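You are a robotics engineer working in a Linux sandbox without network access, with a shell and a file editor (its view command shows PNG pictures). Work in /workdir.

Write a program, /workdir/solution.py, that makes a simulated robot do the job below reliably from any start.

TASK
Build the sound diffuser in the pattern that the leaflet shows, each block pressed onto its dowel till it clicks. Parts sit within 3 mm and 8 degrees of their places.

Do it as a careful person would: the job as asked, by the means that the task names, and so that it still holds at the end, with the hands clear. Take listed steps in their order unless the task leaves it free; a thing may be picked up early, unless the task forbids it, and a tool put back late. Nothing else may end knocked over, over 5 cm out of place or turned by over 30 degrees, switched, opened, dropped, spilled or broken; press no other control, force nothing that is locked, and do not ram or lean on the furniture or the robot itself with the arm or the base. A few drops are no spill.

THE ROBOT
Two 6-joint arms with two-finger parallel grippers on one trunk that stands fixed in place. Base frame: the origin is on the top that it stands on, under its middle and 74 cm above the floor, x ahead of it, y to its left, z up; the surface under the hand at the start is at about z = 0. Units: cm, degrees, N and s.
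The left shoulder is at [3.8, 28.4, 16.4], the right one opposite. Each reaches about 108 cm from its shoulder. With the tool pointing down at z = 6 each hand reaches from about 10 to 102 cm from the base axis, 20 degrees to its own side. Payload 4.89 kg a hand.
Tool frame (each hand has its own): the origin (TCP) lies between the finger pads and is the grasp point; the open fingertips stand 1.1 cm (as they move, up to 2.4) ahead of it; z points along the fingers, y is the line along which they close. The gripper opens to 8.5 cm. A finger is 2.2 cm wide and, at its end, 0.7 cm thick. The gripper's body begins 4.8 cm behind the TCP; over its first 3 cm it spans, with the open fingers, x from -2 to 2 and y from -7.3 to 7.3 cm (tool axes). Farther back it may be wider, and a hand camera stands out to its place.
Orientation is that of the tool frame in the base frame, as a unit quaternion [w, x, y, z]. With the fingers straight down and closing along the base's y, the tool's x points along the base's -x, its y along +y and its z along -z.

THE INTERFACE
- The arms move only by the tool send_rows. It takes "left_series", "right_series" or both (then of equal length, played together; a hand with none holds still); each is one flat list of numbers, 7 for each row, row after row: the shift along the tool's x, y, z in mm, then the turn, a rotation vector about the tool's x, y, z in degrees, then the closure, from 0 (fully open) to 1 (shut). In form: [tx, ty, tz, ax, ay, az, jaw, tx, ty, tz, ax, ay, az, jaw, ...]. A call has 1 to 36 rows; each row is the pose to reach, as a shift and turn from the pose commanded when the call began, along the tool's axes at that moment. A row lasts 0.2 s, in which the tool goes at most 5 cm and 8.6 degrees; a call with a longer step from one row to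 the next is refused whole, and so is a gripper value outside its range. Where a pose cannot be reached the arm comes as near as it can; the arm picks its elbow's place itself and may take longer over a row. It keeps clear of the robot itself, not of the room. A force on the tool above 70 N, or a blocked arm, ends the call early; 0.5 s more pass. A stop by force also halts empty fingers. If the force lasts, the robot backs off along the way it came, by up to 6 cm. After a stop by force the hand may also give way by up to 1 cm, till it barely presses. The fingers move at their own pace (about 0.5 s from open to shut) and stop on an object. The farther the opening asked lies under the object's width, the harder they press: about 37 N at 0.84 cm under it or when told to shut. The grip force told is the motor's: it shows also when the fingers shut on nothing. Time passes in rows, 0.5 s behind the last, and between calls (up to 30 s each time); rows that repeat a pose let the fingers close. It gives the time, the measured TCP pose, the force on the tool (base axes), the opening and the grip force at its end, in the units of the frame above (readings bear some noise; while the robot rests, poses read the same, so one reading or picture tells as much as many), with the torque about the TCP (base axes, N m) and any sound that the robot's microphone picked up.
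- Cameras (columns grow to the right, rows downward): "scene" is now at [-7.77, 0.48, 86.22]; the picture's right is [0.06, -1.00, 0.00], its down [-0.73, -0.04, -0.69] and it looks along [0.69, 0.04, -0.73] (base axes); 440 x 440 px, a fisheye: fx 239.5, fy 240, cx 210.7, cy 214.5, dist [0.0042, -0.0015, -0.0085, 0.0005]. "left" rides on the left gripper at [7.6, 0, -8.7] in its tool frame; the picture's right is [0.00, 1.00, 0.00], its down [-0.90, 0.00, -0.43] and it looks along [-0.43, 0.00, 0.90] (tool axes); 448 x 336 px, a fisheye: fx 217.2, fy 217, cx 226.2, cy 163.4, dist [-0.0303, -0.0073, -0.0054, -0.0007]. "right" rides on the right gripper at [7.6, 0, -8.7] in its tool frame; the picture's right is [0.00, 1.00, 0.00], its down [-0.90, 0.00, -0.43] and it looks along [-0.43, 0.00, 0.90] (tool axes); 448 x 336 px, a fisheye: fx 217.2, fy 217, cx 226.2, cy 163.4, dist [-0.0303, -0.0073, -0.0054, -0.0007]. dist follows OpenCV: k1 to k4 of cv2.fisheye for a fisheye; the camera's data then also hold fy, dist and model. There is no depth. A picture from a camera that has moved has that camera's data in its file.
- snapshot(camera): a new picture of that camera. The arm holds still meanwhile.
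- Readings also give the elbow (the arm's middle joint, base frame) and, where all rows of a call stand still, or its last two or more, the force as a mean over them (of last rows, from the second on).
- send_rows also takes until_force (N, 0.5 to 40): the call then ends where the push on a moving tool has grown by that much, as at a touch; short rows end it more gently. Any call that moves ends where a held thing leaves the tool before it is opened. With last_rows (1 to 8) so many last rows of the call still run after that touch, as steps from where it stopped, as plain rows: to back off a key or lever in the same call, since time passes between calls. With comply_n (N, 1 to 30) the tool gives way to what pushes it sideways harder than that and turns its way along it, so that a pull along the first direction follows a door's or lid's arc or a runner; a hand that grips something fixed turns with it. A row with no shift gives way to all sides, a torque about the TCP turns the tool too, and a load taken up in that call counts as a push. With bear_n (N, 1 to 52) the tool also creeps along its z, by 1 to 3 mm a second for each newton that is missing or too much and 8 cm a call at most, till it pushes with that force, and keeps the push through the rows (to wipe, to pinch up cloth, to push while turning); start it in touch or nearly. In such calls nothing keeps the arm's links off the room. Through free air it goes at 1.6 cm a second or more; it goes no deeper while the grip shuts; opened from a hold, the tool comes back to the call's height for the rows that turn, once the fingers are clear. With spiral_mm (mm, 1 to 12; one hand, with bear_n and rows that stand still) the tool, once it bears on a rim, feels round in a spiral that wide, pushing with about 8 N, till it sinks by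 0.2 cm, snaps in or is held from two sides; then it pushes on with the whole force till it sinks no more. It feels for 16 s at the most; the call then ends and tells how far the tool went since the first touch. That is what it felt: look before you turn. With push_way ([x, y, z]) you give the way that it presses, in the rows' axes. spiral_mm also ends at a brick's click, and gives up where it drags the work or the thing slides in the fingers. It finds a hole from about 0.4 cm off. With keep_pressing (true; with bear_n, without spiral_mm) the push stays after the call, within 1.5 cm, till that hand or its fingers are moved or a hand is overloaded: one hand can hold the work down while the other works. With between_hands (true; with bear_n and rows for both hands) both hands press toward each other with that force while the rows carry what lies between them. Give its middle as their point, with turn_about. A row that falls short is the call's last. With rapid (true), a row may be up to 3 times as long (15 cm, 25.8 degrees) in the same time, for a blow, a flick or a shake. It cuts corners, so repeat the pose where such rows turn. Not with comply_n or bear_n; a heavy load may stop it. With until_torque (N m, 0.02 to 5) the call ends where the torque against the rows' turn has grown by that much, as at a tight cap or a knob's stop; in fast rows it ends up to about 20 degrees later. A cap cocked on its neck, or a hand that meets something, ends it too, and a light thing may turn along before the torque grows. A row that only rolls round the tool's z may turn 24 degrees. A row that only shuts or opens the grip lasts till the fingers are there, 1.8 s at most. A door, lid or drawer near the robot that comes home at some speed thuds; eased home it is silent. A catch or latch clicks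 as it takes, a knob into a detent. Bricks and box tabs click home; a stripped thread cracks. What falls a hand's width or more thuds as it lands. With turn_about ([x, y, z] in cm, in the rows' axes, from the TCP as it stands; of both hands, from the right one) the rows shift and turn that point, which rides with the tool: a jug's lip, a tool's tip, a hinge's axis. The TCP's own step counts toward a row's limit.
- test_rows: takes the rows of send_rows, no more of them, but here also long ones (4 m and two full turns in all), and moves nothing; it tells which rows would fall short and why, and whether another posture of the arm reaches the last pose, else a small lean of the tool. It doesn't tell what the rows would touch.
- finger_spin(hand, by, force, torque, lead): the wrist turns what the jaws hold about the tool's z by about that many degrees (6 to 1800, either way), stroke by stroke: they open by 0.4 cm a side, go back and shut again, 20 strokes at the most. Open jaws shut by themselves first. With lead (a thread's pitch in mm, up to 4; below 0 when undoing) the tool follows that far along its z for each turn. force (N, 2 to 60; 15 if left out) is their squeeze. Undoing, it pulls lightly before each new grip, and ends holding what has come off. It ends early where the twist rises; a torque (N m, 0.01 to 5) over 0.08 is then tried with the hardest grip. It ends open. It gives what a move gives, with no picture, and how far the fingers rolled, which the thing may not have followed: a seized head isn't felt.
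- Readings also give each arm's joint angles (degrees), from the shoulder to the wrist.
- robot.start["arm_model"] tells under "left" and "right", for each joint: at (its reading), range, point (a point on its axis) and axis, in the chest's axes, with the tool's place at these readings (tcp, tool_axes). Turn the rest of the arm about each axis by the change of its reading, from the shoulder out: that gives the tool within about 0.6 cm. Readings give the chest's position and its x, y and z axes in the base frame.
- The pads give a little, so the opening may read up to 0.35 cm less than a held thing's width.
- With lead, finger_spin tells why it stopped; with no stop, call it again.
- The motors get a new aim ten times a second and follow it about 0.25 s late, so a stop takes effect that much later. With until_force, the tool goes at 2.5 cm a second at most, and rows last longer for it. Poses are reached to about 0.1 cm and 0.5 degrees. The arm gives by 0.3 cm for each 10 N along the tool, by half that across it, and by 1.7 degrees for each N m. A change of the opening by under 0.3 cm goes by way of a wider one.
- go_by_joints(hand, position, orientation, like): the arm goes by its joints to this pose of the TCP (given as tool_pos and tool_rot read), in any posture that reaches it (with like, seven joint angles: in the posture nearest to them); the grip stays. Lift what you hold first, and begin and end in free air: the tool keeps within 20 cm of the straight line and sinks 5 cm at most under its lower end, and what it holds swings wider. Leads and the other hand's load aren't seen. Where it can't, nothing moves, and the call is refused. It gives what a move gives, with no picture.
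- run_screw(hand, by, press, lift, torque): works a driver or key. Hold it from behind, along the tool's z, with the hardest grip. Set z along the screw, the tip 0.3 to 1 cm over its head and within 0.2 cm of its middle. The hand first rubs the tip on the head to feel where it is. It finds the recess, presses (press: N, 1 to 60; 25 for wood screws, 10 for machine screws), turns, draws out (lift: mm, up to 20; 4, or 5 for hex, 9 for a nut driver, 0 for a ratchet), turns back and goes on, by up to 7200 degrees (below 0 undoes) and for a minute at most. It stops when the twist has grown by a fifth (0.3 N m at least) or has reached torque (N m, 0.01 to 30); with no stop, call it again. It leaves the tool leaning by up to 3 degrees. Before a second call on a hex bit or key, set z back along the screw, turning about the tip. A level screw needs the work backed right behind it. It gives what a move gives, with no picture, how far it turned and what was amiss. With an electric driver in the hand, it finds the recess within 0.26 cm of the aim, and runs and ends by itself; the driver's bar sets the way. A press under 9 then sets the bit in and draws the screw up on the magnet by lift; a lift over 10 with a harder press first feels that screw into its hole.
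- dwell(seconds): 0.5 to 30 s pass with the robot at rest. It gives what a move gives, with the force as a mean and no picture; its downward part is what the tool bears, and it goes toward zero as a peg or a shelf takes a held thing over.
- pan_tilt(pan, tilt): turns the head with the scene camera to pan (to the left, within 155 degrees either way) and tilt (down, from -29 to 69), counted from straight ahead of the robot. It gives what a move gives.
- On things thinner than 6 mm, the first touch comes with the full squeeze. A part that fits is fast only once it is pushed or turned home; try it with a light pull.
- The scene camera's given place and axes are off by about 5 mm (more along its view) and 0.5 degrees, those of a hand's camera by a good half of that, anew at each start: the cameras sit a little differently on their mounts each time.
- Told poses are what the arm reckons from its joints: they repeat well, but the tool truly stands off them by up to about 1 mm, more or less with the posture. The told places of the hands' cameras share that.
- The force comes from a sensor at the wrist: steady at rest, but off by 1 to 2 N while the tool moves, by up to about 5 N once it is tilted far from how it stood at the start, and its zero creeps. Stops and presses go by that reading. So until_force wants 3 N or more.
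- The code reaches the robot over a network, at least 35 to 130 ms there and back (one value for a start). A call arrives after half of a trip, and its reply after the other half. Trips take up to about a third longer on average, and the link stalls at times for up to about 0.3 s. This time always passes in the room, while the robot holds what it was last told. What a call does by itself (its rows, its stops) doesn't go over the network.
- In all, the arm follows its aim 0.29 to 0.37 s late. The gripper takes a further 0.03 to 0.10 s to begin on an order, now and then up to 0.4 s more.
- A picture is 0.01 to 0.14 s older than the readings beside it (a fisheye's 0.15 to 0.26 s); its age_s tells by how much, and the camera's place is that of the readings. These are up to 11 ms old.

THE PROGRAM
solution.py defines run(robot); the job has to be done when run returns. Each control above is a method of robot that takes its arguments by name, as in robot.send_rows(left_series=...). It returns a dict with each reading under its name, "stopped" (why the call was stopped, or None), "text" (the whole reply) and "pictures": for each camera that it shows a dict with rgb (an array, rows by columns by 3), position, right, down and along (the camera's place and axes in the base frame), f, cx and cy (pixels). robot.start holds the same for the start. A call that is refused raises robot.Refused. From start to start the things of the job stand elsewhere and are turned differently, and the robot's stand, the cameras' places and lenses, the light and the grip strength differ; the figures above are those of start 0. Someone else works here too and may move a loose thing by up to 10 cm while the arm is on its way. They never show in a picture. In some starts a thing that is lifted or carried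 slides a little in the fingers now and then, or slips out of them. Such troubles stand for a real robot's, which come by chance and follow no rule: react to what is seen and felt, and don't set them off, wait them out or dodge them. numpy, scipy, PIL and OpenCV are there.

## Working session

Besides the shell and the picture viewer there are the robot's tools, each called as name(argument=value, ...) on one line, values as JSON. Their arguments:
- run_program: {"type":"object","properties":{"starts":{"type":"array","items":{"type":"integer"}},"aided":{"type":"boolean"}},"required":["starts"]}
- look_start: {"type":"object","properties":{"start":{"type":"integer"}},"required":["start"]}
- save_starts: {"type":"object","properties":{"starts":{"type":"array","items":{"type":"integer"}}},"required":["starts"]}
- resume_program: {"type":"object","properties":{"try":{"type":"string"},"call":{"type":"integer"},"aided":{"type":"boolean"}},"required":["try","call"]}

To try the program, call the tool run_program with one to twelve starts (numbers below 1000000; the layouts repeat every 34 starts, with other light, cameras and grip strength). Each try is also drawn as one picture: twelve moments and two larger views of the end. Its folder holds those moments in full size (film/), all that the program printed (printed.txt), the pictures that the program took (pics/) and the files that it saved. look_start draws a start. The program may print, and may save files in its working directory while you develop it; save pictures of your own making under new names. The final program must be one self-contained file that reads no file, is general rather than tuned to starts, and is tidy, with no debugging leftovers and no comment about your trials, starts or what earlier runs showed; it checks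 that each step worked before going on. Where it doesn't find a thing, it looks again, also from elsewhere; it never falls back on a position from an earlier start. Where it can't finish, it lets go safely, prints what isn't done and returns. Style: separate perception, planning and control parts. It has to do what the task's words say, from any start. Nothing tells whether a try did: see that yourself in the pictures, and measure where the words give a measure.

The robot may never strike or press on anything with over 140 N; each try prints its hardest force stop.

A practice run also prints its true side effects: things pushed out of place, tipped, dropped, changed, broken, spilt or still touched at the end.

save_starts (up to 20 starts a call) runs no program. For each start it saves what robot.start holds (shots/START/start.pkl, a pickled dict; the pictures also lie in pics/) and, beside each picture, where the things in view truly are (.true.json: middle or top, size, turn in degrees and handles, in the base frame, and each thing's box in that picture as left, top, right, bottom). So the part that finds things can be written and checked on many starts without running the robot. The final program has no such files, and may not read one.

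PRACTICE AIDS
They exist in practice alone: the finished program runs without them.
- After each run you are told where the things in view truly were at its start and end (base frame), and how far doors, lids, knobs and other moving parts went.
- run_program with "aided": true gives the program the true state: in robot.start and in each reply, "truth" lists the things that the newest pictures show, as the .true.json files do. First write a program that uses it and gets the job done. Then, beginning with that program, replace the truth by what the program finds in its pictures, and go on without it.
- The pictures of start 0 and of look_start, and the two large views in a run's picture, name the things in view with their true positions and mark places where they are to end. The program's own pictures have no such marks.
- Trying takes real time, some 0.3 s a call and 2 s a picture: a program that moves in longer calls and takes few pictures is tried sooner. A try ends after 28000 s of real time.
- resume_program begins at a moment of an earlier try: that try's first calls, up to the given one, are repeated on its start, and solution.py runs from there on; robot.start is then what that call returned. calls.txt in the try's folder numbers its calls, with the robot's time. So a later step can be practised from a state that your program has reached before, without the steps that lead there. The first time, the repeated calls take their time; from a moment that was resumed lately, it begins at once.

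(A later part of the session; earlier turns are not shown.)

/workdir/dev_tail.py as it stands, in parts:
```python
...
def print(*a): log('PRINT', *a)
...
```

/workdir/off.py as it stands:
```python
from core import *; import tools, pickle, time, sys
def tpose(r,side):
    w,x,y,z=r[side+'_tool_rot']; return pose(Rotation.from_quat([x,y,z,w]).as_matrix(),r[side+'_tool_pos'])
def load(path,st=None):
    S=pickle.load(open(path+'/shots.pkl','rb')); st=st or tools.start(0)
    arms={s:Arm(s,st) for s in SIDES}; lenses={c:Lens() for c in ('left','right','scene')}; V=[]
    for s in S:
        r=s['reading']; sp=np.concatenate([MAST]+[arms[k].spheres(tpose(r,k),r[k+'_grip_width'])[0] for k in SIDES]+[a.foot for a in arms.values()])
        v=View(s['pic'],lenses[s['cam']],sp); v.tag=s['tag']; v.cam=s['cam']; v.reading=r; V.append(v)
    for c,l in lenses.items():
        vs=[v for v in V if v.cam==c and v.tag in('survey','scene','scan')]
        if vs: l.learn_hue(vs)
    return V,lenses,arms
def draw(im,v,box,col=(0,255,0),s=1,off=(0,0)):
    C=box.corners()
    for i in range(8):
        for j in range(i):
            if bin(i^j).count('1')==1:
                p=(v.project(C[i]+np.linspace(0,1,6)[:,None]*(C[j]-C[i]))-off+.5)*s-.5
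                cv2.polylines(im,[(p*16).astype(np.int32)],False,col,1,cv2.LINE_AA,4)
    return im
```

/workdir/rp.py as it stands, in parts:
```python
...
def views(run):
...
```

View /workdir/runs/057_start667/film.png

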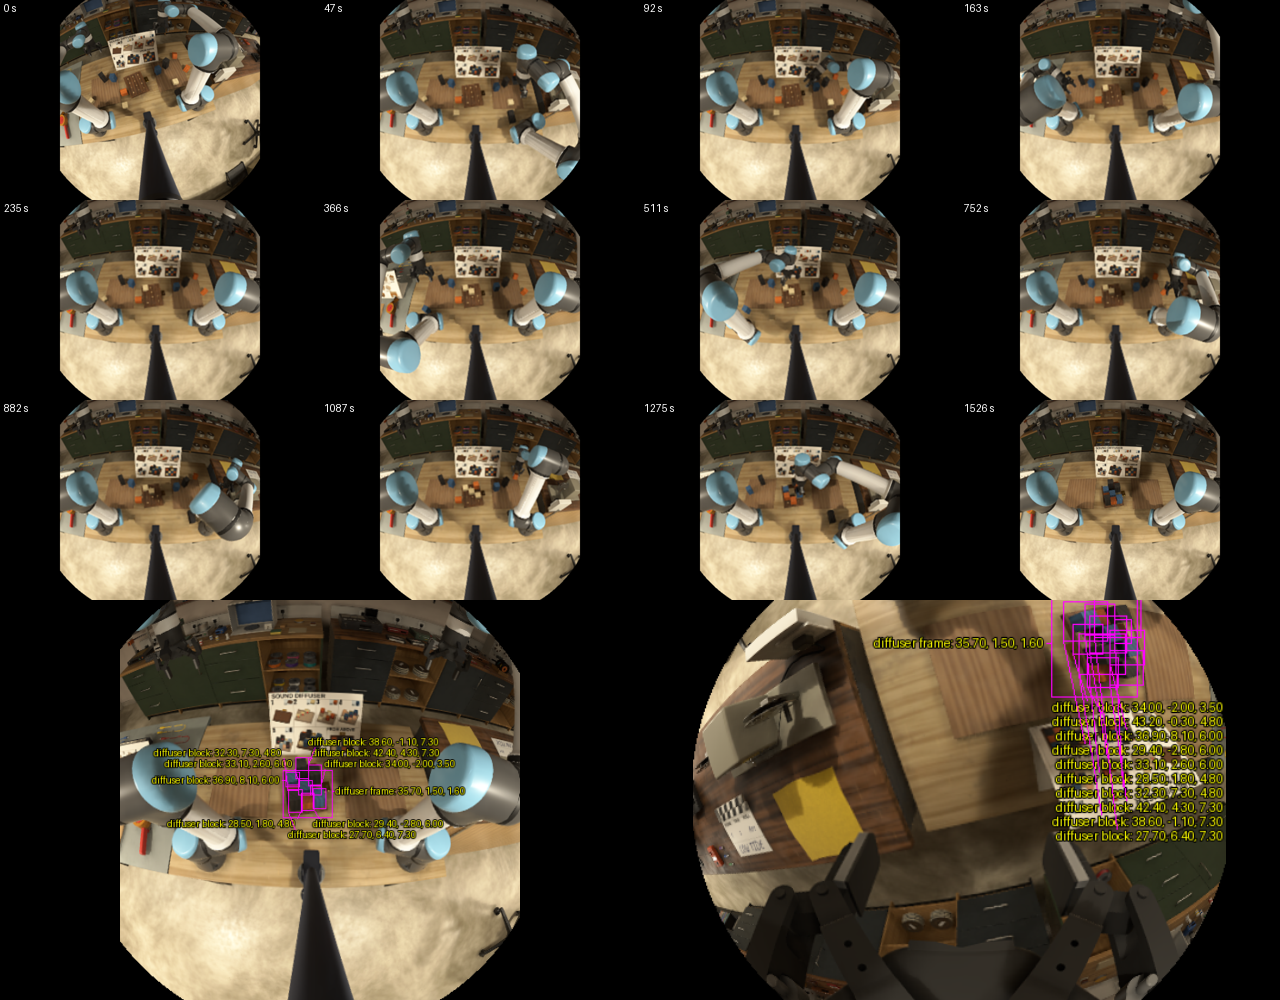

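```bash
cd /workdir && cat parts/p7_task.py 2>/dev/null || ls parts
```

```text
# ======================================================================================
# The job: looking about
# ======================================================================================
SURVEY_SPOTS = ((58, 54), (40, 54), (22, 54), (22, 31), (40, 31), (58, 31), (44, 9), (22, 9))  # on the left half
HOLE_CONTRAST = 0.2
SURE_SUPPORT = 0.65


class Scout:
    """Decides where to look, and keeps the world model in step with the pictures."""

    def __init__(self, body, planner, world):
        self.body, self.planner, self.world = body, planner, world
        self.lost_near = []  # places from where blocks went missing, still to be looked at
        self.lost_at = []  # all such places
        self.unfound = 0  # blocks that the last thorough search didn't turn up

    def held(self):
        return [Block(hand.block.colour, hand.T @ inverse(hand.grasp)) for hand in self.body.hands.values() if hand.block]

    def missing(self, colour):
        known = [block.colour for block in self.world.loose + self.held() if not block.unproven]
        return EACH - known.count(colour) - list(self.world.placed.values()).count(colour)

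    def look_at(self, point, distance, count=1, **wishes):
        """Up to `count` pictures of a point, each from elsewhere."""
        views = []
        for _ in range(count + 2):
            move = self.planner.viewpoint(np.array(point, float), distance, unlike=views, **wishes)
            if not move:
                break
            try:
                go(self.body, self.planner, move)
            except Setback:
                continue
            views.append(self.body.look(move.side))
            if len(views) == count:
                break
        return views

    def sweep(self, distance=44):
        """Pictures of the whole desk."""
        views = []
        for (side, sign), (x, y) in itertools.product(SIDES.items(), SURVEY_SPOTS):
            views += (self.look_at((x, sign * y, 0), distance, sides=[side]) or self.look_at((x, sign * y, 0), distance)
                      or self.look_at((x, sign * y, TRAVEL_HEIGHT), distance - TRAVEL_HEIGHT))
        return views

    def learn_hues(self, views):
        for lens in self.body.lenses.values():
            lens.learn_hue([view for view in views if view.lens is lens])

    def check_shoulders(self):
        """Finds the tall blocks that a shoulder could sweep away, before either arm turns."""
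        body, planner = self.body, self.planner
        views = [body.view(camera, picture) for camera, picture in body.reading.get("pictures", {}).items()]
        for side, hand in body.hands.items():
            for q in planner.unfolding(side, body.joints(side)):
                body.set_joints(side, q)
            with contextlib.suppress(Setback):
                body.travel(side, [straight(hand.T, shifted(hand.T, max(0, 38 - hand.T[2, 3]) * Z))])
        for side, arm in body.arms.items():
            for shape in ((18, 58, 40, 90, 0), (-3, 82, 52, 90, 0), PARKED[0]):
                goal = arm.forward(np.array([(planner.joints(side)[0], *shape)]))[0]
                legs = planner.route(side, goal, beside=planner.body_spheres(other(side)))
                with contextlib.suppress(Setback):
                    body.travel(side, legs or [])
                if legs and shape is not PARKED[0]:
                    views.append(body.look(side))
        body.turn_head(0, 62)
        views.append(body.look("scene"))
        self.learn_hues(views)
        for colour in ("blue", "black"):
            self.world.loose += search_blocks(views, self.world, colour, planner.fixtures(), ((3, 34), (-70, 70)))
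        planner.hold_yaw = False

    def survey(self):
        """Finds all the things of the job and reads the leaflet."""
        world = self.world
        self.check_shoulders()
        for distance in (44, 50, 46):
            views = self.sweep(distance)
            self.learn_hues(views)
            world.desk, world.sheet = search_desk(views), search_sheet(views)
            frame = search_frame(views, world)
            if world.sheet is not None and frame.support > 0.2:
                break
        else:
            raise Stuck("the frame or the leaflet isn't to be seen")
        world.frame = frame.T
        views = self.calibrate(views)
        world.boards = search_boards(views, world)
        world.loose = []
        self.add_blocks(views)
        self.read_pattern(views)

    def calibrate(self, views):
        """Learns from pictures of the frame how the hand cameras sit; gives the pictures that still show it truly."""
        world = self.world
        for _ in range(3):
            close = [view for side in SIDES for view in self.look_at(apply(world.frame, 2 * Z), 25, 3, sides=[side])]
            latest = search_frame(close[-2:] or views, world)
            moved = latest.support > 0.2 and gap(latest.T, world.frame)[0] > 1.5
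            frame = None if moved else calibrate_lenses(views + close, world)
            if frame is not None:
                world.frame = frame @ flat_pose(0, 0, 0 if hanger_lead(views + close, frame, world.loose) > 0 else 180)
                return views + close
            views = self.sweep()
            world.frame = search_frame(views, world).T
        raise Stuck("the frame isn't to be seen well")

    def read_pattern(self, views):
        """Reads the leaflet till three pictures agree."""
        world = self.world
        chart, readings = apply(world.sheet, (*CHART_AT, 1.0)), []
        for distance in (30, 24, 36, None):
            readings += filter(None, (read_chart(view, world.sheet, world.loose) for view in views))
            likeliest_reading = max(readings, key=readings.count, default=None)
            if readings.count(likeliest_reading) >= (3 if distance else 1):
                world.pattern = likeliest_reading
                return
            views = self.look_at(chart, distance, 2, way=world.sheet[:3, 2] + 0.3 * Z, spread=15) if distance else []
        raise Stuck("the leaflet's pattern can't be read")

    def add_blocks(self, views, near=None, radius=0.0):
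        """Adds the missing blocks that these pictures show, all over the desk or near a point."""
        region = {} if near is None else {"region": [(middle - radius, middle + radius) for middle in near[:2]]}
        for colour in ("orange", "blue", "black", "cream"):
            if views and self.missing(colour) > 0:
                self.world.loose += search_blocks(views, self.world, colour, self.planner.fixtures(), **region)

    def examine_doubtful(self):
        """Takes a close look at blocks that the pictures leave in doubt, and drops those that are too many."""
        world = self.world
        for block in sorted(world.loose, key=lambda block: block.support):
            if not block.examined and (block.support < SURE_SUPPORT or self.missing(block.colour) < 0):
                views = self.look_at(block.centre, 26, 2, but=block)
                block.examined, block.unproven = True, block.support < SURE_SUPPORT
                if views:
                    world.loose.remove(block)
                    region = [(middle - 10, middle + 10) for middle in block.centre[:2]]
                    for found in search_blocks(views, world, block.colour, self.planner.fixtures(), region):
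                        found.examined, found.moves = True, block.moves
                        world.loose.append(found)
        for block in sorted(world.loose, key=lambda block: block.support):
            if self.missing(block.colour) < 0 and not block.unproven:
                world.loose.remove(block)

    def doubt_all(self):
        """Has the blocks that are due, and all that may be in their way, looked at anew."""
        due = [block for block in self.world.loose if block.colour == self.world.due()]
        for block in due + self.planner.hindrances(due):
            block.examined, block.support = False, 0.0
        self.unfound = 0

    def find_blocks(self):
        """Looks for the blocks that are missing: near where they were, all over the desk, then in its hidden corners."""
        def lacking():
            self.examine_doubtful()
            return sum(self.missing(colour) for colour in COLOURS)

        views = []
        while self.lost_near:
            point = self.lost_near.pop() * (1, 1, 0) + 3 * Z
            if lacking() > self.unfound:
                views = self.look_at(point, 36, 3)
                self.confirm_frame(views)
                self.add_blocks(views, point, 24)
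        world = self.world
        if lacking() > self.unfound or not any(block.colour == world.due() for block in world.loose):
            views += self.sweep(46)
            self.confirm_frame(views)
            world.boards = search_boards(views, world)
            self.add_blocks(views)
            spots = grid(np.arange(5, 76, 3), np.arange(world.desk[0] + 2, world.desk[1] - 2, 3), [2.5])
            spots = spots[np.min([box.distance(spots) for box in world.screens() + world.leaflet_boxes()], axis=0) > 1.5]
            for _ in range(14):
                if not lacking():
                    break
                seen = sum(view.sees(spots, world.screens()) * (30 / np.linalg.norm(spots - view.eye, axis=1)) ** 2 for view in views)
                spot = spots[np.argmin(seen)]
                spots = spots[np.linalg.norm(spots - spot, axis=1) > 9]
                close = self.look_at(spot, 32)
                views += close
                self.add_blocks(close, spot, 20)
        self.unfound = lacking()

    def confirm_frame(self, views):
        """Finds the frame anew if the nearest of these pictures shows its place, but not the frame."""
        world = self.world
        for view in best_views(views, apply(world.frame, 3 * Z), [], 1):
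            if view.sees(world.frame_boxes()[0].corners()).mean() > 0.7 and track_frame(view, world, self.held()) is None:
                self.find_frame()

    def find_frame(self):
        world = self.world
        middle = world.frame[:3, 3]
        views = self.look_at(middle + 4 * Z, 40, 2)
        fit = search_frame(views, world, *[(c - 16, c + 16) for c in middle[:2]])
        if fit.support < 0.5:
            fit = search_frame(self.sweep(46), world)
        if fit.support < 0.35:
            raise Setback("the frame isn't to be seen")
        world.frame = fit.T

    def lose(self, block):
        self.world.loose.remove(block)
        self.lost_near.append(block.centre)
        self.lost_at.append(block.centre)

    def keeps_turning_up(self, block):
        """Whether a block was missed at its place, and found there again, so often that one picture can't refute it."""
        return sum(np.linalg.norm(block.centre - place) < 0.8 for place in self.lost_at) >= 2

    def review(self, view, but=None):
        """Forgets the blocks that a picture shows to be gone from their places."""
        for block in list(self.world.loose):
            screens = self.world.screens(block) + self.held()
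            if block is not but and not self.keeps_turning_up(block) and seems_gone(view, block, screens):
                self.lose(block)

    def track_block(self, block, view):
        """Refines a block's pose and ends from a close picture."""
        world = self.world
        self.review(view, block)
        screens = world.screens(block)
        supports = screens + world.boards + world.frame_boxes()
        fit = refit_block([view], block.colour, block.T, screens, supports)
        unmoved = fit_block([view], block.colour, block.T, screens, (0.4, 0.3, 0.25), 0.7)
        if unmoved.support > fit.support and gap(unmoved.T, block.T)[0] < 0.3:
            fit = unmoved
        if fit.support > 0.5 and could_rest(Block(block.colour, fit.T), world, screens):
            joint = fit_block([view] + block.views[:3], block.colour, fit.T, screens, (0.4, 0.3, 0.25), 0.7)
            agreed = joint.support > fit.support - 0.2 and gap(joint.T, fit.T)[0] < 0.5
            same_axis = fit.T[:3, 2] @ block.T[:3, 2] > 0.8
            block.T, block.views = (joint.T, [view] + block.views) if agreed else (fit.T, [view])
            block.T, block.ends_known, block.unproven = settled(block, world), block.ends_known and same_axis, False
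        elif not (shows_edges(view, block, screens) or self.keeps_turning_up(block)):
            self.lose(block)
            raise Setback(f"the {block.colour} block isn't where it was")
        if not block.ends_known and block.T[2, 2] < -0.5:
            block.turn_ends()
        for end in (1, -1):
            contrast = hole_contrast(view, block, end, screens)
            if contrast is not None:
                if (contrast > HOLE_CONTRAST) == (end == 1):
                    block.turn_ends()
                block.ends_known = True
                break

    def seek_hole(self, block):
        """Looks at an end of a lying block, to see whether that is the one with the hole."""
        block.ends_sought = True
        middle = apply(self.world.frame, 0 * Z)
        for end in sorted((1, -1), key=lambda end: -end * block.T[:3, 2] @ (unit(middle - block.centre) + 3 * Z)):
            normal = end * block.T[:3, 2]
            point = block.centre + (block.half[2] + 0.6) * normal
            if not block.ends_known and normal[2] > -0.25:
                for view in self.look_at(point, 19, way=normal + 0.85 * Z, spread=8, but=block):
                    self.track_block(block, view)

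    def track_held(self, side, view):
        """Measures how the block sits in the fingers."""
        hand, tool = self.body.hands[side], self.body.measured(side)
        fit = fit_held(view, hand.block.colour, tool @ inverse(hand.grasp))
        if fit.support > 0.35:
            hand.grasp = inverse(fit.T) @ tool


# ======================================================================================
# The job: building
# ======================================================================================
MOST_STEPS = 220
MOST_DELIVERIES = 14


class Builder:
    def __init__(self, robot):
        self.world, self.body = World(), Body(robot)
        self.planner = Planner(self.body.arms, self.body.hands, self.world)
        self.scout = Scout(self.body, self.planner, self.world)
        self.misses = 0  # of the held block at the dowel
        self.deliveries = 0  # tries at getting the held block anywhere
        self.fresh_looks = 0  # at the whole desk, since a block last clicked home
        self.loosened = 0  # blocks that popped off their catch, and couldn't be pressed home again

    def build(self):
        for _ in range(MOST_STEPS):
            try:
                side = self.busy_hand()
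                if not self.world.pattern:
                    self.scout.survey()
                elif side:
                    self.deliver(side)
                elif self.body.pops:
                    self.press_again()
                elif self.world.due():
                    self.fetch()
                else:
                    return
            except Setback as setback:
                print("Trying again:", setback)
        raise Stuck("too many tries")

    def busy_hand(self):
        """The hand that holds a block, if any; one that has lost its block is opened."""
        for side, hand in self.body.hands.items():
            if hand.block and self.body.holds_block(side):
                return side
            if hand.block:
                print(f"The {hand.block.colour} block has slipped out of the {side} hand.")
                self.scout.lost_near.append(apply(hand.T @ inverse(hand.grasp), 0 * Z))
                hand.block = None
                self.body.travel(side, [straight(hand.T, shifted(hand.T, max(0, 20 - hand.T[2, 3]) * Z))])
                self.body.grip(side, FULL_OPENING)
        return None

    def is_ready(self, move):
        distance, angle = gap(self.body.hands[move.side].T, move.ready)
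        return distance < 3.5 and angle < 12

    def fetch(self):
        """Goes to the next block, looks at it and takes it."""
        scout, planner = self.scout, self.planner
        scout.find_blocks()
        move = planner.next_pick()
        if not move:
            self.fresh_looks += 1
            if self.fresh_looks > 2:
                raise Stuck(f"no {self.world.due()} block can be found or reached")
            scout.doubt_all()
            planner.failures.clear()
            return
        block = move.block
        if block.turns_left() == 1 and not (block.ends_known or block.ends_sought):
            scout.seek_hole(block)
            return
        go(self.body, planner, move)
        scout.track_block(block, self.body.look(move.side))
        if not scout.lost_near:
            move = planner.next_pick()
            if move and move.block is block and self.is_ready(move):
                (self.take if move.slide is None else self.drag)(move)

    def drag(self, move):
        """Slides a block along under the shut fingertips, and has it looked at anew."""
        body, side, block = self.body, move.side, move.block
        self.planner.drags += 1
        go(body, self.planner, move)
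        body.grip(side, 0)
        if not body.feel(side, [shifted(move.goal, Z)], 6) and body.feel(side, [shifted(move.goal, -1.5 * Z)], 4, 0.25):
            body.wipe(side, move.slide)
            block.T, block.views = shifted(block.T, move.slide / 2), []
        else:
            self.planner.failures.append((side, move.goal))
        block.examined, block.support = False, 0.0
        body.relax(side)
        self.withdraw(side, backed(body.hands[side].T, 7))

    def take(self, move):
        body, planner, side, block = self.body, self.planner, move.side, move.block
        hand = body.hands[side]
        go(body, planner, move)
        body.grip(side, move.opening)
        arrived = not body.feel(side, [move.goal], 6) and gap(body.measured(side), move.goal)[0] < 0.5
        if arrived:
            body.grip(side, 0)
        if not body.holds_block(side):
            planner.failures.append((side, move.goal))
            body.grip(side, min(FULL_OPENING, max(move.opening, body.width(side) + 0.8)))
            self.withdraw(side, move.ready)
            self.scout.lose(block)
            raise Setback(f"the {block.colour} block wasn't grasped")
        self.world.loose.remove(block)
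        hand.block, hand.grasp = block, squared(inverse(block.T) @ move.goal)
        self.misses = self.deliveries = 0
        cell = self.cell_under(block)
        if cell and self.holds_fast(side):
            self.leave_on(side, cell)
            return
        body.travel(side, [move.lift], 2.5)
        self.scout.track_held(side, body.look(side))

    def withdraw(self, side, to):
        """Draws the empty hand back, and opens it."""
        self.body.travel(side, [straight(self.body.hands[side].T, to)], 2.5)
        self.body.grip(side, FULL_OPENING)

    def cell_under(self, block):
        """The free cell of its own colour on which a block sits home, if any."""
        return next((cell for cell in self.world.free_cells(block.colour) if block.turns_left() == 0
                     and gap(self.world.frame @ seat(cell, block.colour), block.T)[0] < 0.4), None)

    def holds_fast(self, side):
        """Tries the held block with a light pull."""
        body = self.body
        body.relax(side)
        seated = body.hands[side].T
        fast = body.feel(side, [shifted(seated, 0.9 * Z)], 4.5, 0.15) and body.holds_block(side)
        if fast:
            body.follow(side, [[seated]], 0.3)
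        return fast

    def deliver(self, side):
        """Takes the held block to its dowel, or else to a free spot."""
        body, planner, scout, world = self.body, self.planner, self.scout, self.world
        hand = body.hands[side]
        self.deliveries += 1
        if self.deliveries > MOST_DELIVERIES:
            self.let_go(side)
            return
        move = hand.block.colour == world.due() and self.misses < 4 and planner.seating(side)
        if not move:
            self.set_down(side)
            return
        go(body, planner, move)
        view = body.look(side)
        scout.track_held(side, view)
        scout.review(view)
        frame = track_frame(view, world, scout.held())
        if frame is None:
            planner.failures.append((side, move.goal))
            scout.find_frame()
            raise Setback("the frame wasn't where it had been")
        world.frame = frame
        move = planner.seating(side)
        if move and self.is_ready(move):
            self.press_on(move)

    def press_on(self, move):
        """Lowers the held block between its neighbours, and presses it onto the dowel till it clicks."""
        body, side = self.body, move.side
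        hand = body.hands[side]

        def height():
            return body.measured(side)[2, 3] - move.goal[2, 3]

        path = self.planner.descent(move)
        over = shifted(path[0], (move.ready[2, 3] - path[0][2, 3]) * Z)
        body.clicked = False
        body.travel(side, [straight(hand.T, over)], 1.5)
        if not body.feel(side, path, 6, 0.35):
            body.feel(side, [shifted(move.goal, -0.7 * Z)], 12, 0.15)
        before = np.inf if self.misses else 2.5  # one that stands on a neighbour is first looked at again
        while not body.clicked and body.holds_block(side) and 0.5 < height() < before - 0.5:
            before = height()
            body.search_hole(side)
        if not body.clicked and body.holds_block(side) and height() < 0.5:
            body.feel(side, [shifted(hand.T, -0.9 * Z)], 18, 0.15)
        if body.holds_block(side) and (body.clicked or (height() < 0.5 and self.holds_fast(side))):
            self.leave_on(side, move.cell)
            return
        self.misses += 1
        if self.misses > 1:
            self.planner.failures.append((side, move.goal))
        body.travel(side, [straight(hand.T, shifted(hand.T, (move.ready[2, 3] - hand.T[2, 3]) * Z))], 1.0)
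        if body.holds_block(side):
            raise Setback("the block didn't click home")

    def leave_on(self, side, cell):
        """Lets go of a block that has clicked home; if it pops off its catch meanwhile, it is pressed on anew."""
        body, hand = self.body, self.body.hands[side]
        self.world.placed[cell], hand.block = hand.block.colour, None
        self.fresh_looks = self.planner.drags = 0
        for tries_left in (2, 1, 0):
            earlier = len(body.pops)
            body.relax(side)
            body.grip(side, RELEASE_OPENING)
            if len(body.pops) == earlier or not tries_left:
                break
            print(f"The block at {cell} has popped off its catch.")
            body.grip(side, 0)
            body.feel(side, [shifted(hand.T, -0.9 * Z)], 18, 0.15)
            if body.clicked:
                body.pops.pop()
        self.withdraw(side, shifted(hand.T, max(5, TRAVEL_HEIGHT + 2.5 - hand.T[2, 3]) * Z))

    def press_again(self):
        """Presses on the blocks round the place where one popped off its catch, till it clicks again."""
        body, planner = self.body, self.planner
        place, body.clicked = body.pops[0], False
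        for box in sorted(self.world.placed_boxes(), key=lambda box: box.distance(place)):
            move = not body.clicked and planner.pressing(box)
            if move:
                go(body, planner, move)
                body.grip(move.side, 0)
                if not body.feel(move.side, [move.goal], 6):
                    body.feel(move.side, [shifted(move.goal, -1.5 * Z)], 14, 0.15)
                body.relax(move.side)
                self.withdraw(move.side, move.ready)
        del body.pops[0]
        self.loosened += not body.clicked

    def set_down(self, side):
        """Puts the held block down on a free spot, and lets go of it once the desk bears it."""
        body, planner, scout = self.body, self.planner, self.scout
        hand = body.hands[side]
        for looked in (False, True):
            move = planner.set_down(side)
            if not move:
                self.let_go(side)
                raise Setback("there was no way to a free spot")
            go(body, planner, move)
            if not looked:
                view = body.look(side)
                scout.track_held(side, view)
                scout.review(view)
        borne = body.feel(side, [shifted(move.goal, -1.6 * Z)], 4, 0.25)
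        if not body.holds_block(side):
            return
        if not borne or body.measured(side)[2, 3] > move.goal[2, 3] + 1.5:
            planner.failures.append((side, move.goal))
            body.travel(side, [straight(hand.T, move.ready)], 1.5)
            raise Setback("the spot isn't as it looked")
        block, hand.block = hand.block, None
        block.T, block.views, block.moves = hand.T @ inverse(hand.grasp), [], block.moves + 1
        block.T = settled(block, self.world)
        self.world.loose.append(block)
        body.relax(side)
        body.grip(side, 7.0)
        self.withdraw(side, backed(hand.T, 9))

    def let_go(self, side):
        """Lowers the held block where it is, till something bears it, and lets go of it."""
        body, hand = self.body, self.body.hands[side]
        body.feel(side, [shifted(hand.T, -hand.T[2, 3] * Z)], 4)
        self.planner.failures += [(side, hand.T)] * 2
        self.scout.lost_near.append(hand.T[:3, 3])
        hand.block = None
        body.relax(side)
        body.grip(side, RELEASE_OPENING)
        self.withdraw(side, shifted(hand.T, TRAVEL_HEIGHT * Z))

    def finish(self):
        """Lets go of what is still held, takes the hands away, and tells what isn't done."""
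        for attempt in range(6):
            try:
                side = self.busy_hand()
                if side:
                    (self.set_down if attempt < 3 else self.let_go)(side)
                    continue
                for side in SIDES:
                    legs = self.planner.parking(side)
                    if legs and not self.planner.is_parked(side):
                        self.body.travel(side, legs)
                break
            except Setback as trouble:
                print("While clearing the hands:", trouble)
        bare = [cell for cell in CELLS if cell not in self.world.placed]
        loosened = self.loosened + len(self.body.pops)
        if bare:
            print(f"Not done: the dowels at (row, column) {bare} have no block.")
        if loosened:
            print(f"Not done: {loosened} of the blocks popped off the catch, and weren't heard to click home again.")
        if not bare and not loosened:
            print("All twelve blocks have clicked home.")


def run(robot):
    builder = Builder(robot)
    try:
        builder.build()
    except (Setback, Stuck) as reason:
        print("Stopping:", reason)
    builder.finish()
```

```bash
cd /workdir && head -5 runs/057_start667/calls.txt | cut -c1-300; awk '{print $1,$2,$3,$4,$5}' runs/057_start667/calls.txt | cut -c1-60 | awk '{k=$0; gsub(/[0-9.]+/,"",k); c[k]++} END{for(i in c) print c[i], i}' | sort -rn | head -20; ls runs/057_start667/pics | wc -l; cat rp.py
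```

```text
1 1.7 s send_rows
2 3.1 s send_rows
3 5.2 s send_rows
4 5.2 s snapshot
5 6.9 s send_rows
545   s send_rows 
257   s snapshot 
1   s pan_tilt 
520
"""rebuild views from a final run's pics"""
from core import *; import tools, json, glob
from off import draw
np.set_printoptions(precision=2, suppress=True, linewidth=200)
ST=tools.start(0); ARMS={k:Arm(k,ST) for k in SIDES}
CAMR=np.array([[0,1,0],[-0.9026,0,-0.4305],[-0.4305,0,0.9026]])
def views(run):
    L={c:Lens() for c in ('left','right','scene')}; V={}
    for f in sorted(glob.glob(f'runs/{run}/pics/*.png')):
        n,c=f.split('/')[-1][:-4].split('_')
        if c=='scene': continue
        p=json.load(open(f[:-4]+'.json')); p['rgb']=cv2.imread(f)[...,::-1]
        R=Rotation.from_matrix(np.array([p['right'],p['down'],p['along']]).T@CAMR).as_matrix(); T=pose(R,np.array(p['position'])-R@CAMERA_AT)
        sp=np.concatenate([MAST,BRACKET_SPHERES,ARMS[c].spheres(T,8.5,(1,0,0,0))[0]]+[a.foot for a in ARMS.values()])
        v=View(p,L[c],sp); v.T=T; v.cam=c; v.n=int(n); V[int(n),c]=v
    for c in SIDES: L[c].learn_hue([v for v in V.values() if v.cam==c and 18<v.n<60])
    return V
```

```bash
cd /workdir && cat > t80.py <<'EOF'
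from rp import *
V=views('057_start667')
print(len(V))
for (n,c),v in V.items():
    if n<520:
        e=v.eye; a=v.T[:3,2]
        print(n,c,e.round(0),end=' | ')
EOF
python t80.py | fold -w 200 | head -60; cat parts/p4*.py | wc -l; ls parts
```

```text
258
0 left [51. 29. 36.] | 0 right [ 53. -26.  40.] | 5 left [50. 29. 52.] | 7 left [37. 29. 51.] | 11 right [ 49. -27.  52.] | 13 right [ 37. -27.  51.] | 18 left [58. 54. 44.] | 21 left [40. 54. 44.] | 
23 left [22. 54. 44.] | 25 left [22. 31. 44.] | 28 left [40. 31. 44.] | 30 left [58. 31. 44.] | 32 left [44.  9. 44.] | 35 left [22.  9. 44.] | 39 right [ 58. -54.  44.] | 41 right [ 40. -54.  44.] | 
43 right [ 37. -54.  41.] | 46 right [ 22. -31.  44.] | 48 right [ 40. -31.  44.] | 50 right [ 58. -31.  44.] | 53 right [44. -9. 44.] | 55 right [22. -9. 44.] | 60 left [35.  3. 27.] | 63 left [47. 1
4. 21.] | 67 left [19.  3. 21.] | 72 right [35.  3. 27.] | 75 right [47. -9. 21.] | 80 right [24. -9. 21.] | 86 left [ 20. -30.  20.] | 93 left [ 20. -30.  24.] | 96 left [34.  8. 18.] | 107 left [11.
 16. 19.] | 109 left [19. 16. 39.] | 113 left [36. 32. 31.] | 119 left [19. -8. 31.] | 121 left [58. 54. 46.] | 124 left [40. 54. 46.] | 126 left [22. 54. 46.] | 128 left [22. 31. 46.] | 130 left [40.
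 31. 46.] | 132 left [58. 31. 46.] | 136 left [74.  9. 35.] | 138 left [22.  9. 46.] | 142 right [ 58. -54.  46.] | 144 right [ 40. -54.  46.] | 146 right [ 22. -54.  46.] | 148 right [ 22. -31.  46.]
 | 150 right [ 40. -31.  46.] | 152 right [ 58. -31.  46.] | 155 right [44. -9. 46.] | 157 right [22. -9. 46.] | 159 right [26.  0. 27.] | 164 left [13. 26. 33.] | 169 right [ 25. -42.  32.] | 172 lef
t [25. 40. 33.] | 176 right [ 74. -57.  34.] | 178 right [  8. -27.  34.] | 180 right [ 27. -44.  30.] | 182 right [ 27. -53.  28.] | 185 right [ 20. -46.  31.] | 188 right [ 32. -34.  24.] | 193 left
 [71. 21. 34.] | 196 right [ 74. -27.  34.] | 199 left [74. 58. 34.] | 202 left [16. 58. 33.] | 205 right [ 74. -45.  34.] | 208 left [28. 44. 21.] | 215 left [27. 43. 26.] | 217 left [33.  3. 21.] | 
227 left [58. 54. 46.] | 229 left [40. 54. 46.] | 231 left [22. 54. 46.] | 234 left [22. 31. 46.] | 236 left [40. 31. 46.] | 238 left [58. 31. 46.] | 241 left [74.  9. 35.] | 243 left [22.  9. 46.] | 
246 right [ 58. -54.  46.] | 249 right [ 40. -54.  46.] | 251 right [ 22. -54.  46.] | 253 right [ 22. -31.  46.] | 255 right [ 40. -31.  46.] | 257 right [ 58. -31.  46.] | 259 right [44. -9. 46.] | 
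261 right [22. -9. 46.] | 263 right [ 13. -10.  32.] | 268 left [13. 26. 33.] | 272 right [ 25. -42.  32.] | 275 left [25. 39. 33.] | 278 left [32. 59. 29.] | 280 left [44. 47. 23.] | 284 right [ 74. 
-57.  34.] | 287 left [74. 58. 34.] | 291 right [  8. -27.  34.] | 293 right [ 15. -25.  28.] | 296 right [ 32. -25.  22.] | 298 right [ 74. -27.  34.] | 303 left [71. 22. 35.] | 305 left [16. 58. 32.
] | 307 left [44. 31. 35.] | 309 left [41. 19. 36.] | 312 left [41. 36. 29.] | 314 left [42. 12. 33.] | 316 left [42. -5. 27.] | 319 left [37. -1. 24.] | 322 left [58. 54. 46.] | 324 left [40. 54. 46.
] | 326 left [38. 54. 43.] | 329 left [22. 31. 46.] | 331 left [40. 31. 46.] | 333 left [58. 31. 46.] | 335 left [74.  9. 35.] | 337 left [22.  9. 46.] | 341 right [ 58. -54.  46.] | 343 right [ 40. -
54.  46.] | 345 right [ 22. -54.  46.] | 347 right [ 22. -31.  46.] | 349 right [ 40. -31.  46.] | 351 right [ 58. -31.  46.] | 353 right [44. -9. 46.] | 355 right [22. -9. 46.] | 357 right [ 13. -10.
  32.] | 362 left [13. 26. 33.] | 366 right [ 25. -42.  32.] | 369 left [25. 40. 33.] | 371 left [33. 48. 29.] | 373 left [34. 31. 22.] | 375 left [17. 51. 27.] | 378 left [20. 63. 22.] | 381 right [ 
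74. -57.  34.] | 383 right [  5. -24.  34.] | 385 right [ 23. -43.  30.] | 387 right [ 35. -31.  24.] | 389 right [ 14. -23.  30.] | 391 right [ 30. -23.  24.] | 395 left [74. 58. 34.] | 398 right [ 7
4. -27.  34.] | 401 left [71. 24. 35.] | 403 left [16. 58. 33.] | 405 left [74. 46. 34.] | 407 left [58. 54. 46.] | 409 left [40. 54. 46.] | 411 left [22. 54. 46.] | 414 left [22. 31. 46.] | 416 left 
[40. 31. 46.] | 418 left [58. 31. 46.] | 421 left [74.  9. 35.] | 423 left [22.  9. 46.] | 426 right [ 58. -54.  46.] | 428 right [ 40. -54.  46.] | 430 right [ 22. -54.  46.] | 432 right [ 22. -31.  
46.] | 434 right [ 40. -31.  46.] | 436 right [ 58. -31.  46.] | 438 right [44. -9. 46.] | 440 right [22. -9. 46.] | 443 right [26.  0. 27.] | 445 right [-10.  -7.  28.] | 448 right [  2. -19.  22.] |
 453 left [13. 26. 33.] | 455 left [ 1. 14. 30.] | 458 left [17. 14. 24.] | 462 right [ 25. -42.  32.] | 465 left [25. 40. 33.] | 468 right [ 74. -57.  34.] | 470 right [  8. -27.  34.] | 474 left [71
. 28. 34.] | 477 right [ 74. -27.  34.] | 481 left [74. 58. 34.] | 483 left [16. 58. 33.] | 485 left [35. 58. 34.] | 487 left [58. 54. 46.] | 489 left [40. 54. 46.] | 491 left [22. 54. 46.] | 493 left
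 [22. 31. 46.] | 495 left [40. 31. 46.] | 497 left [58. 31. 46.] | 500 left [74.  9. 35.] | 502 left [22.  9. 46.] | 505 right [ 58. -54.  46.] | 507 right [ 40. -54.  46.] | 509 right [ 22. -54.  46.
] | 512 right [ 22. -31.  46.] | 514 right [ 40. -31.  46.] | 516 right [ 58. -31.  46.] | 518 right [44. -9. 46.] | 711
p0_head.py
p1_geometry.py
p2_robot.py
p3_world.py
p4a_views.py
p4b_finders.py
p5_planning.py
p6_control.py
p7_task.py
```

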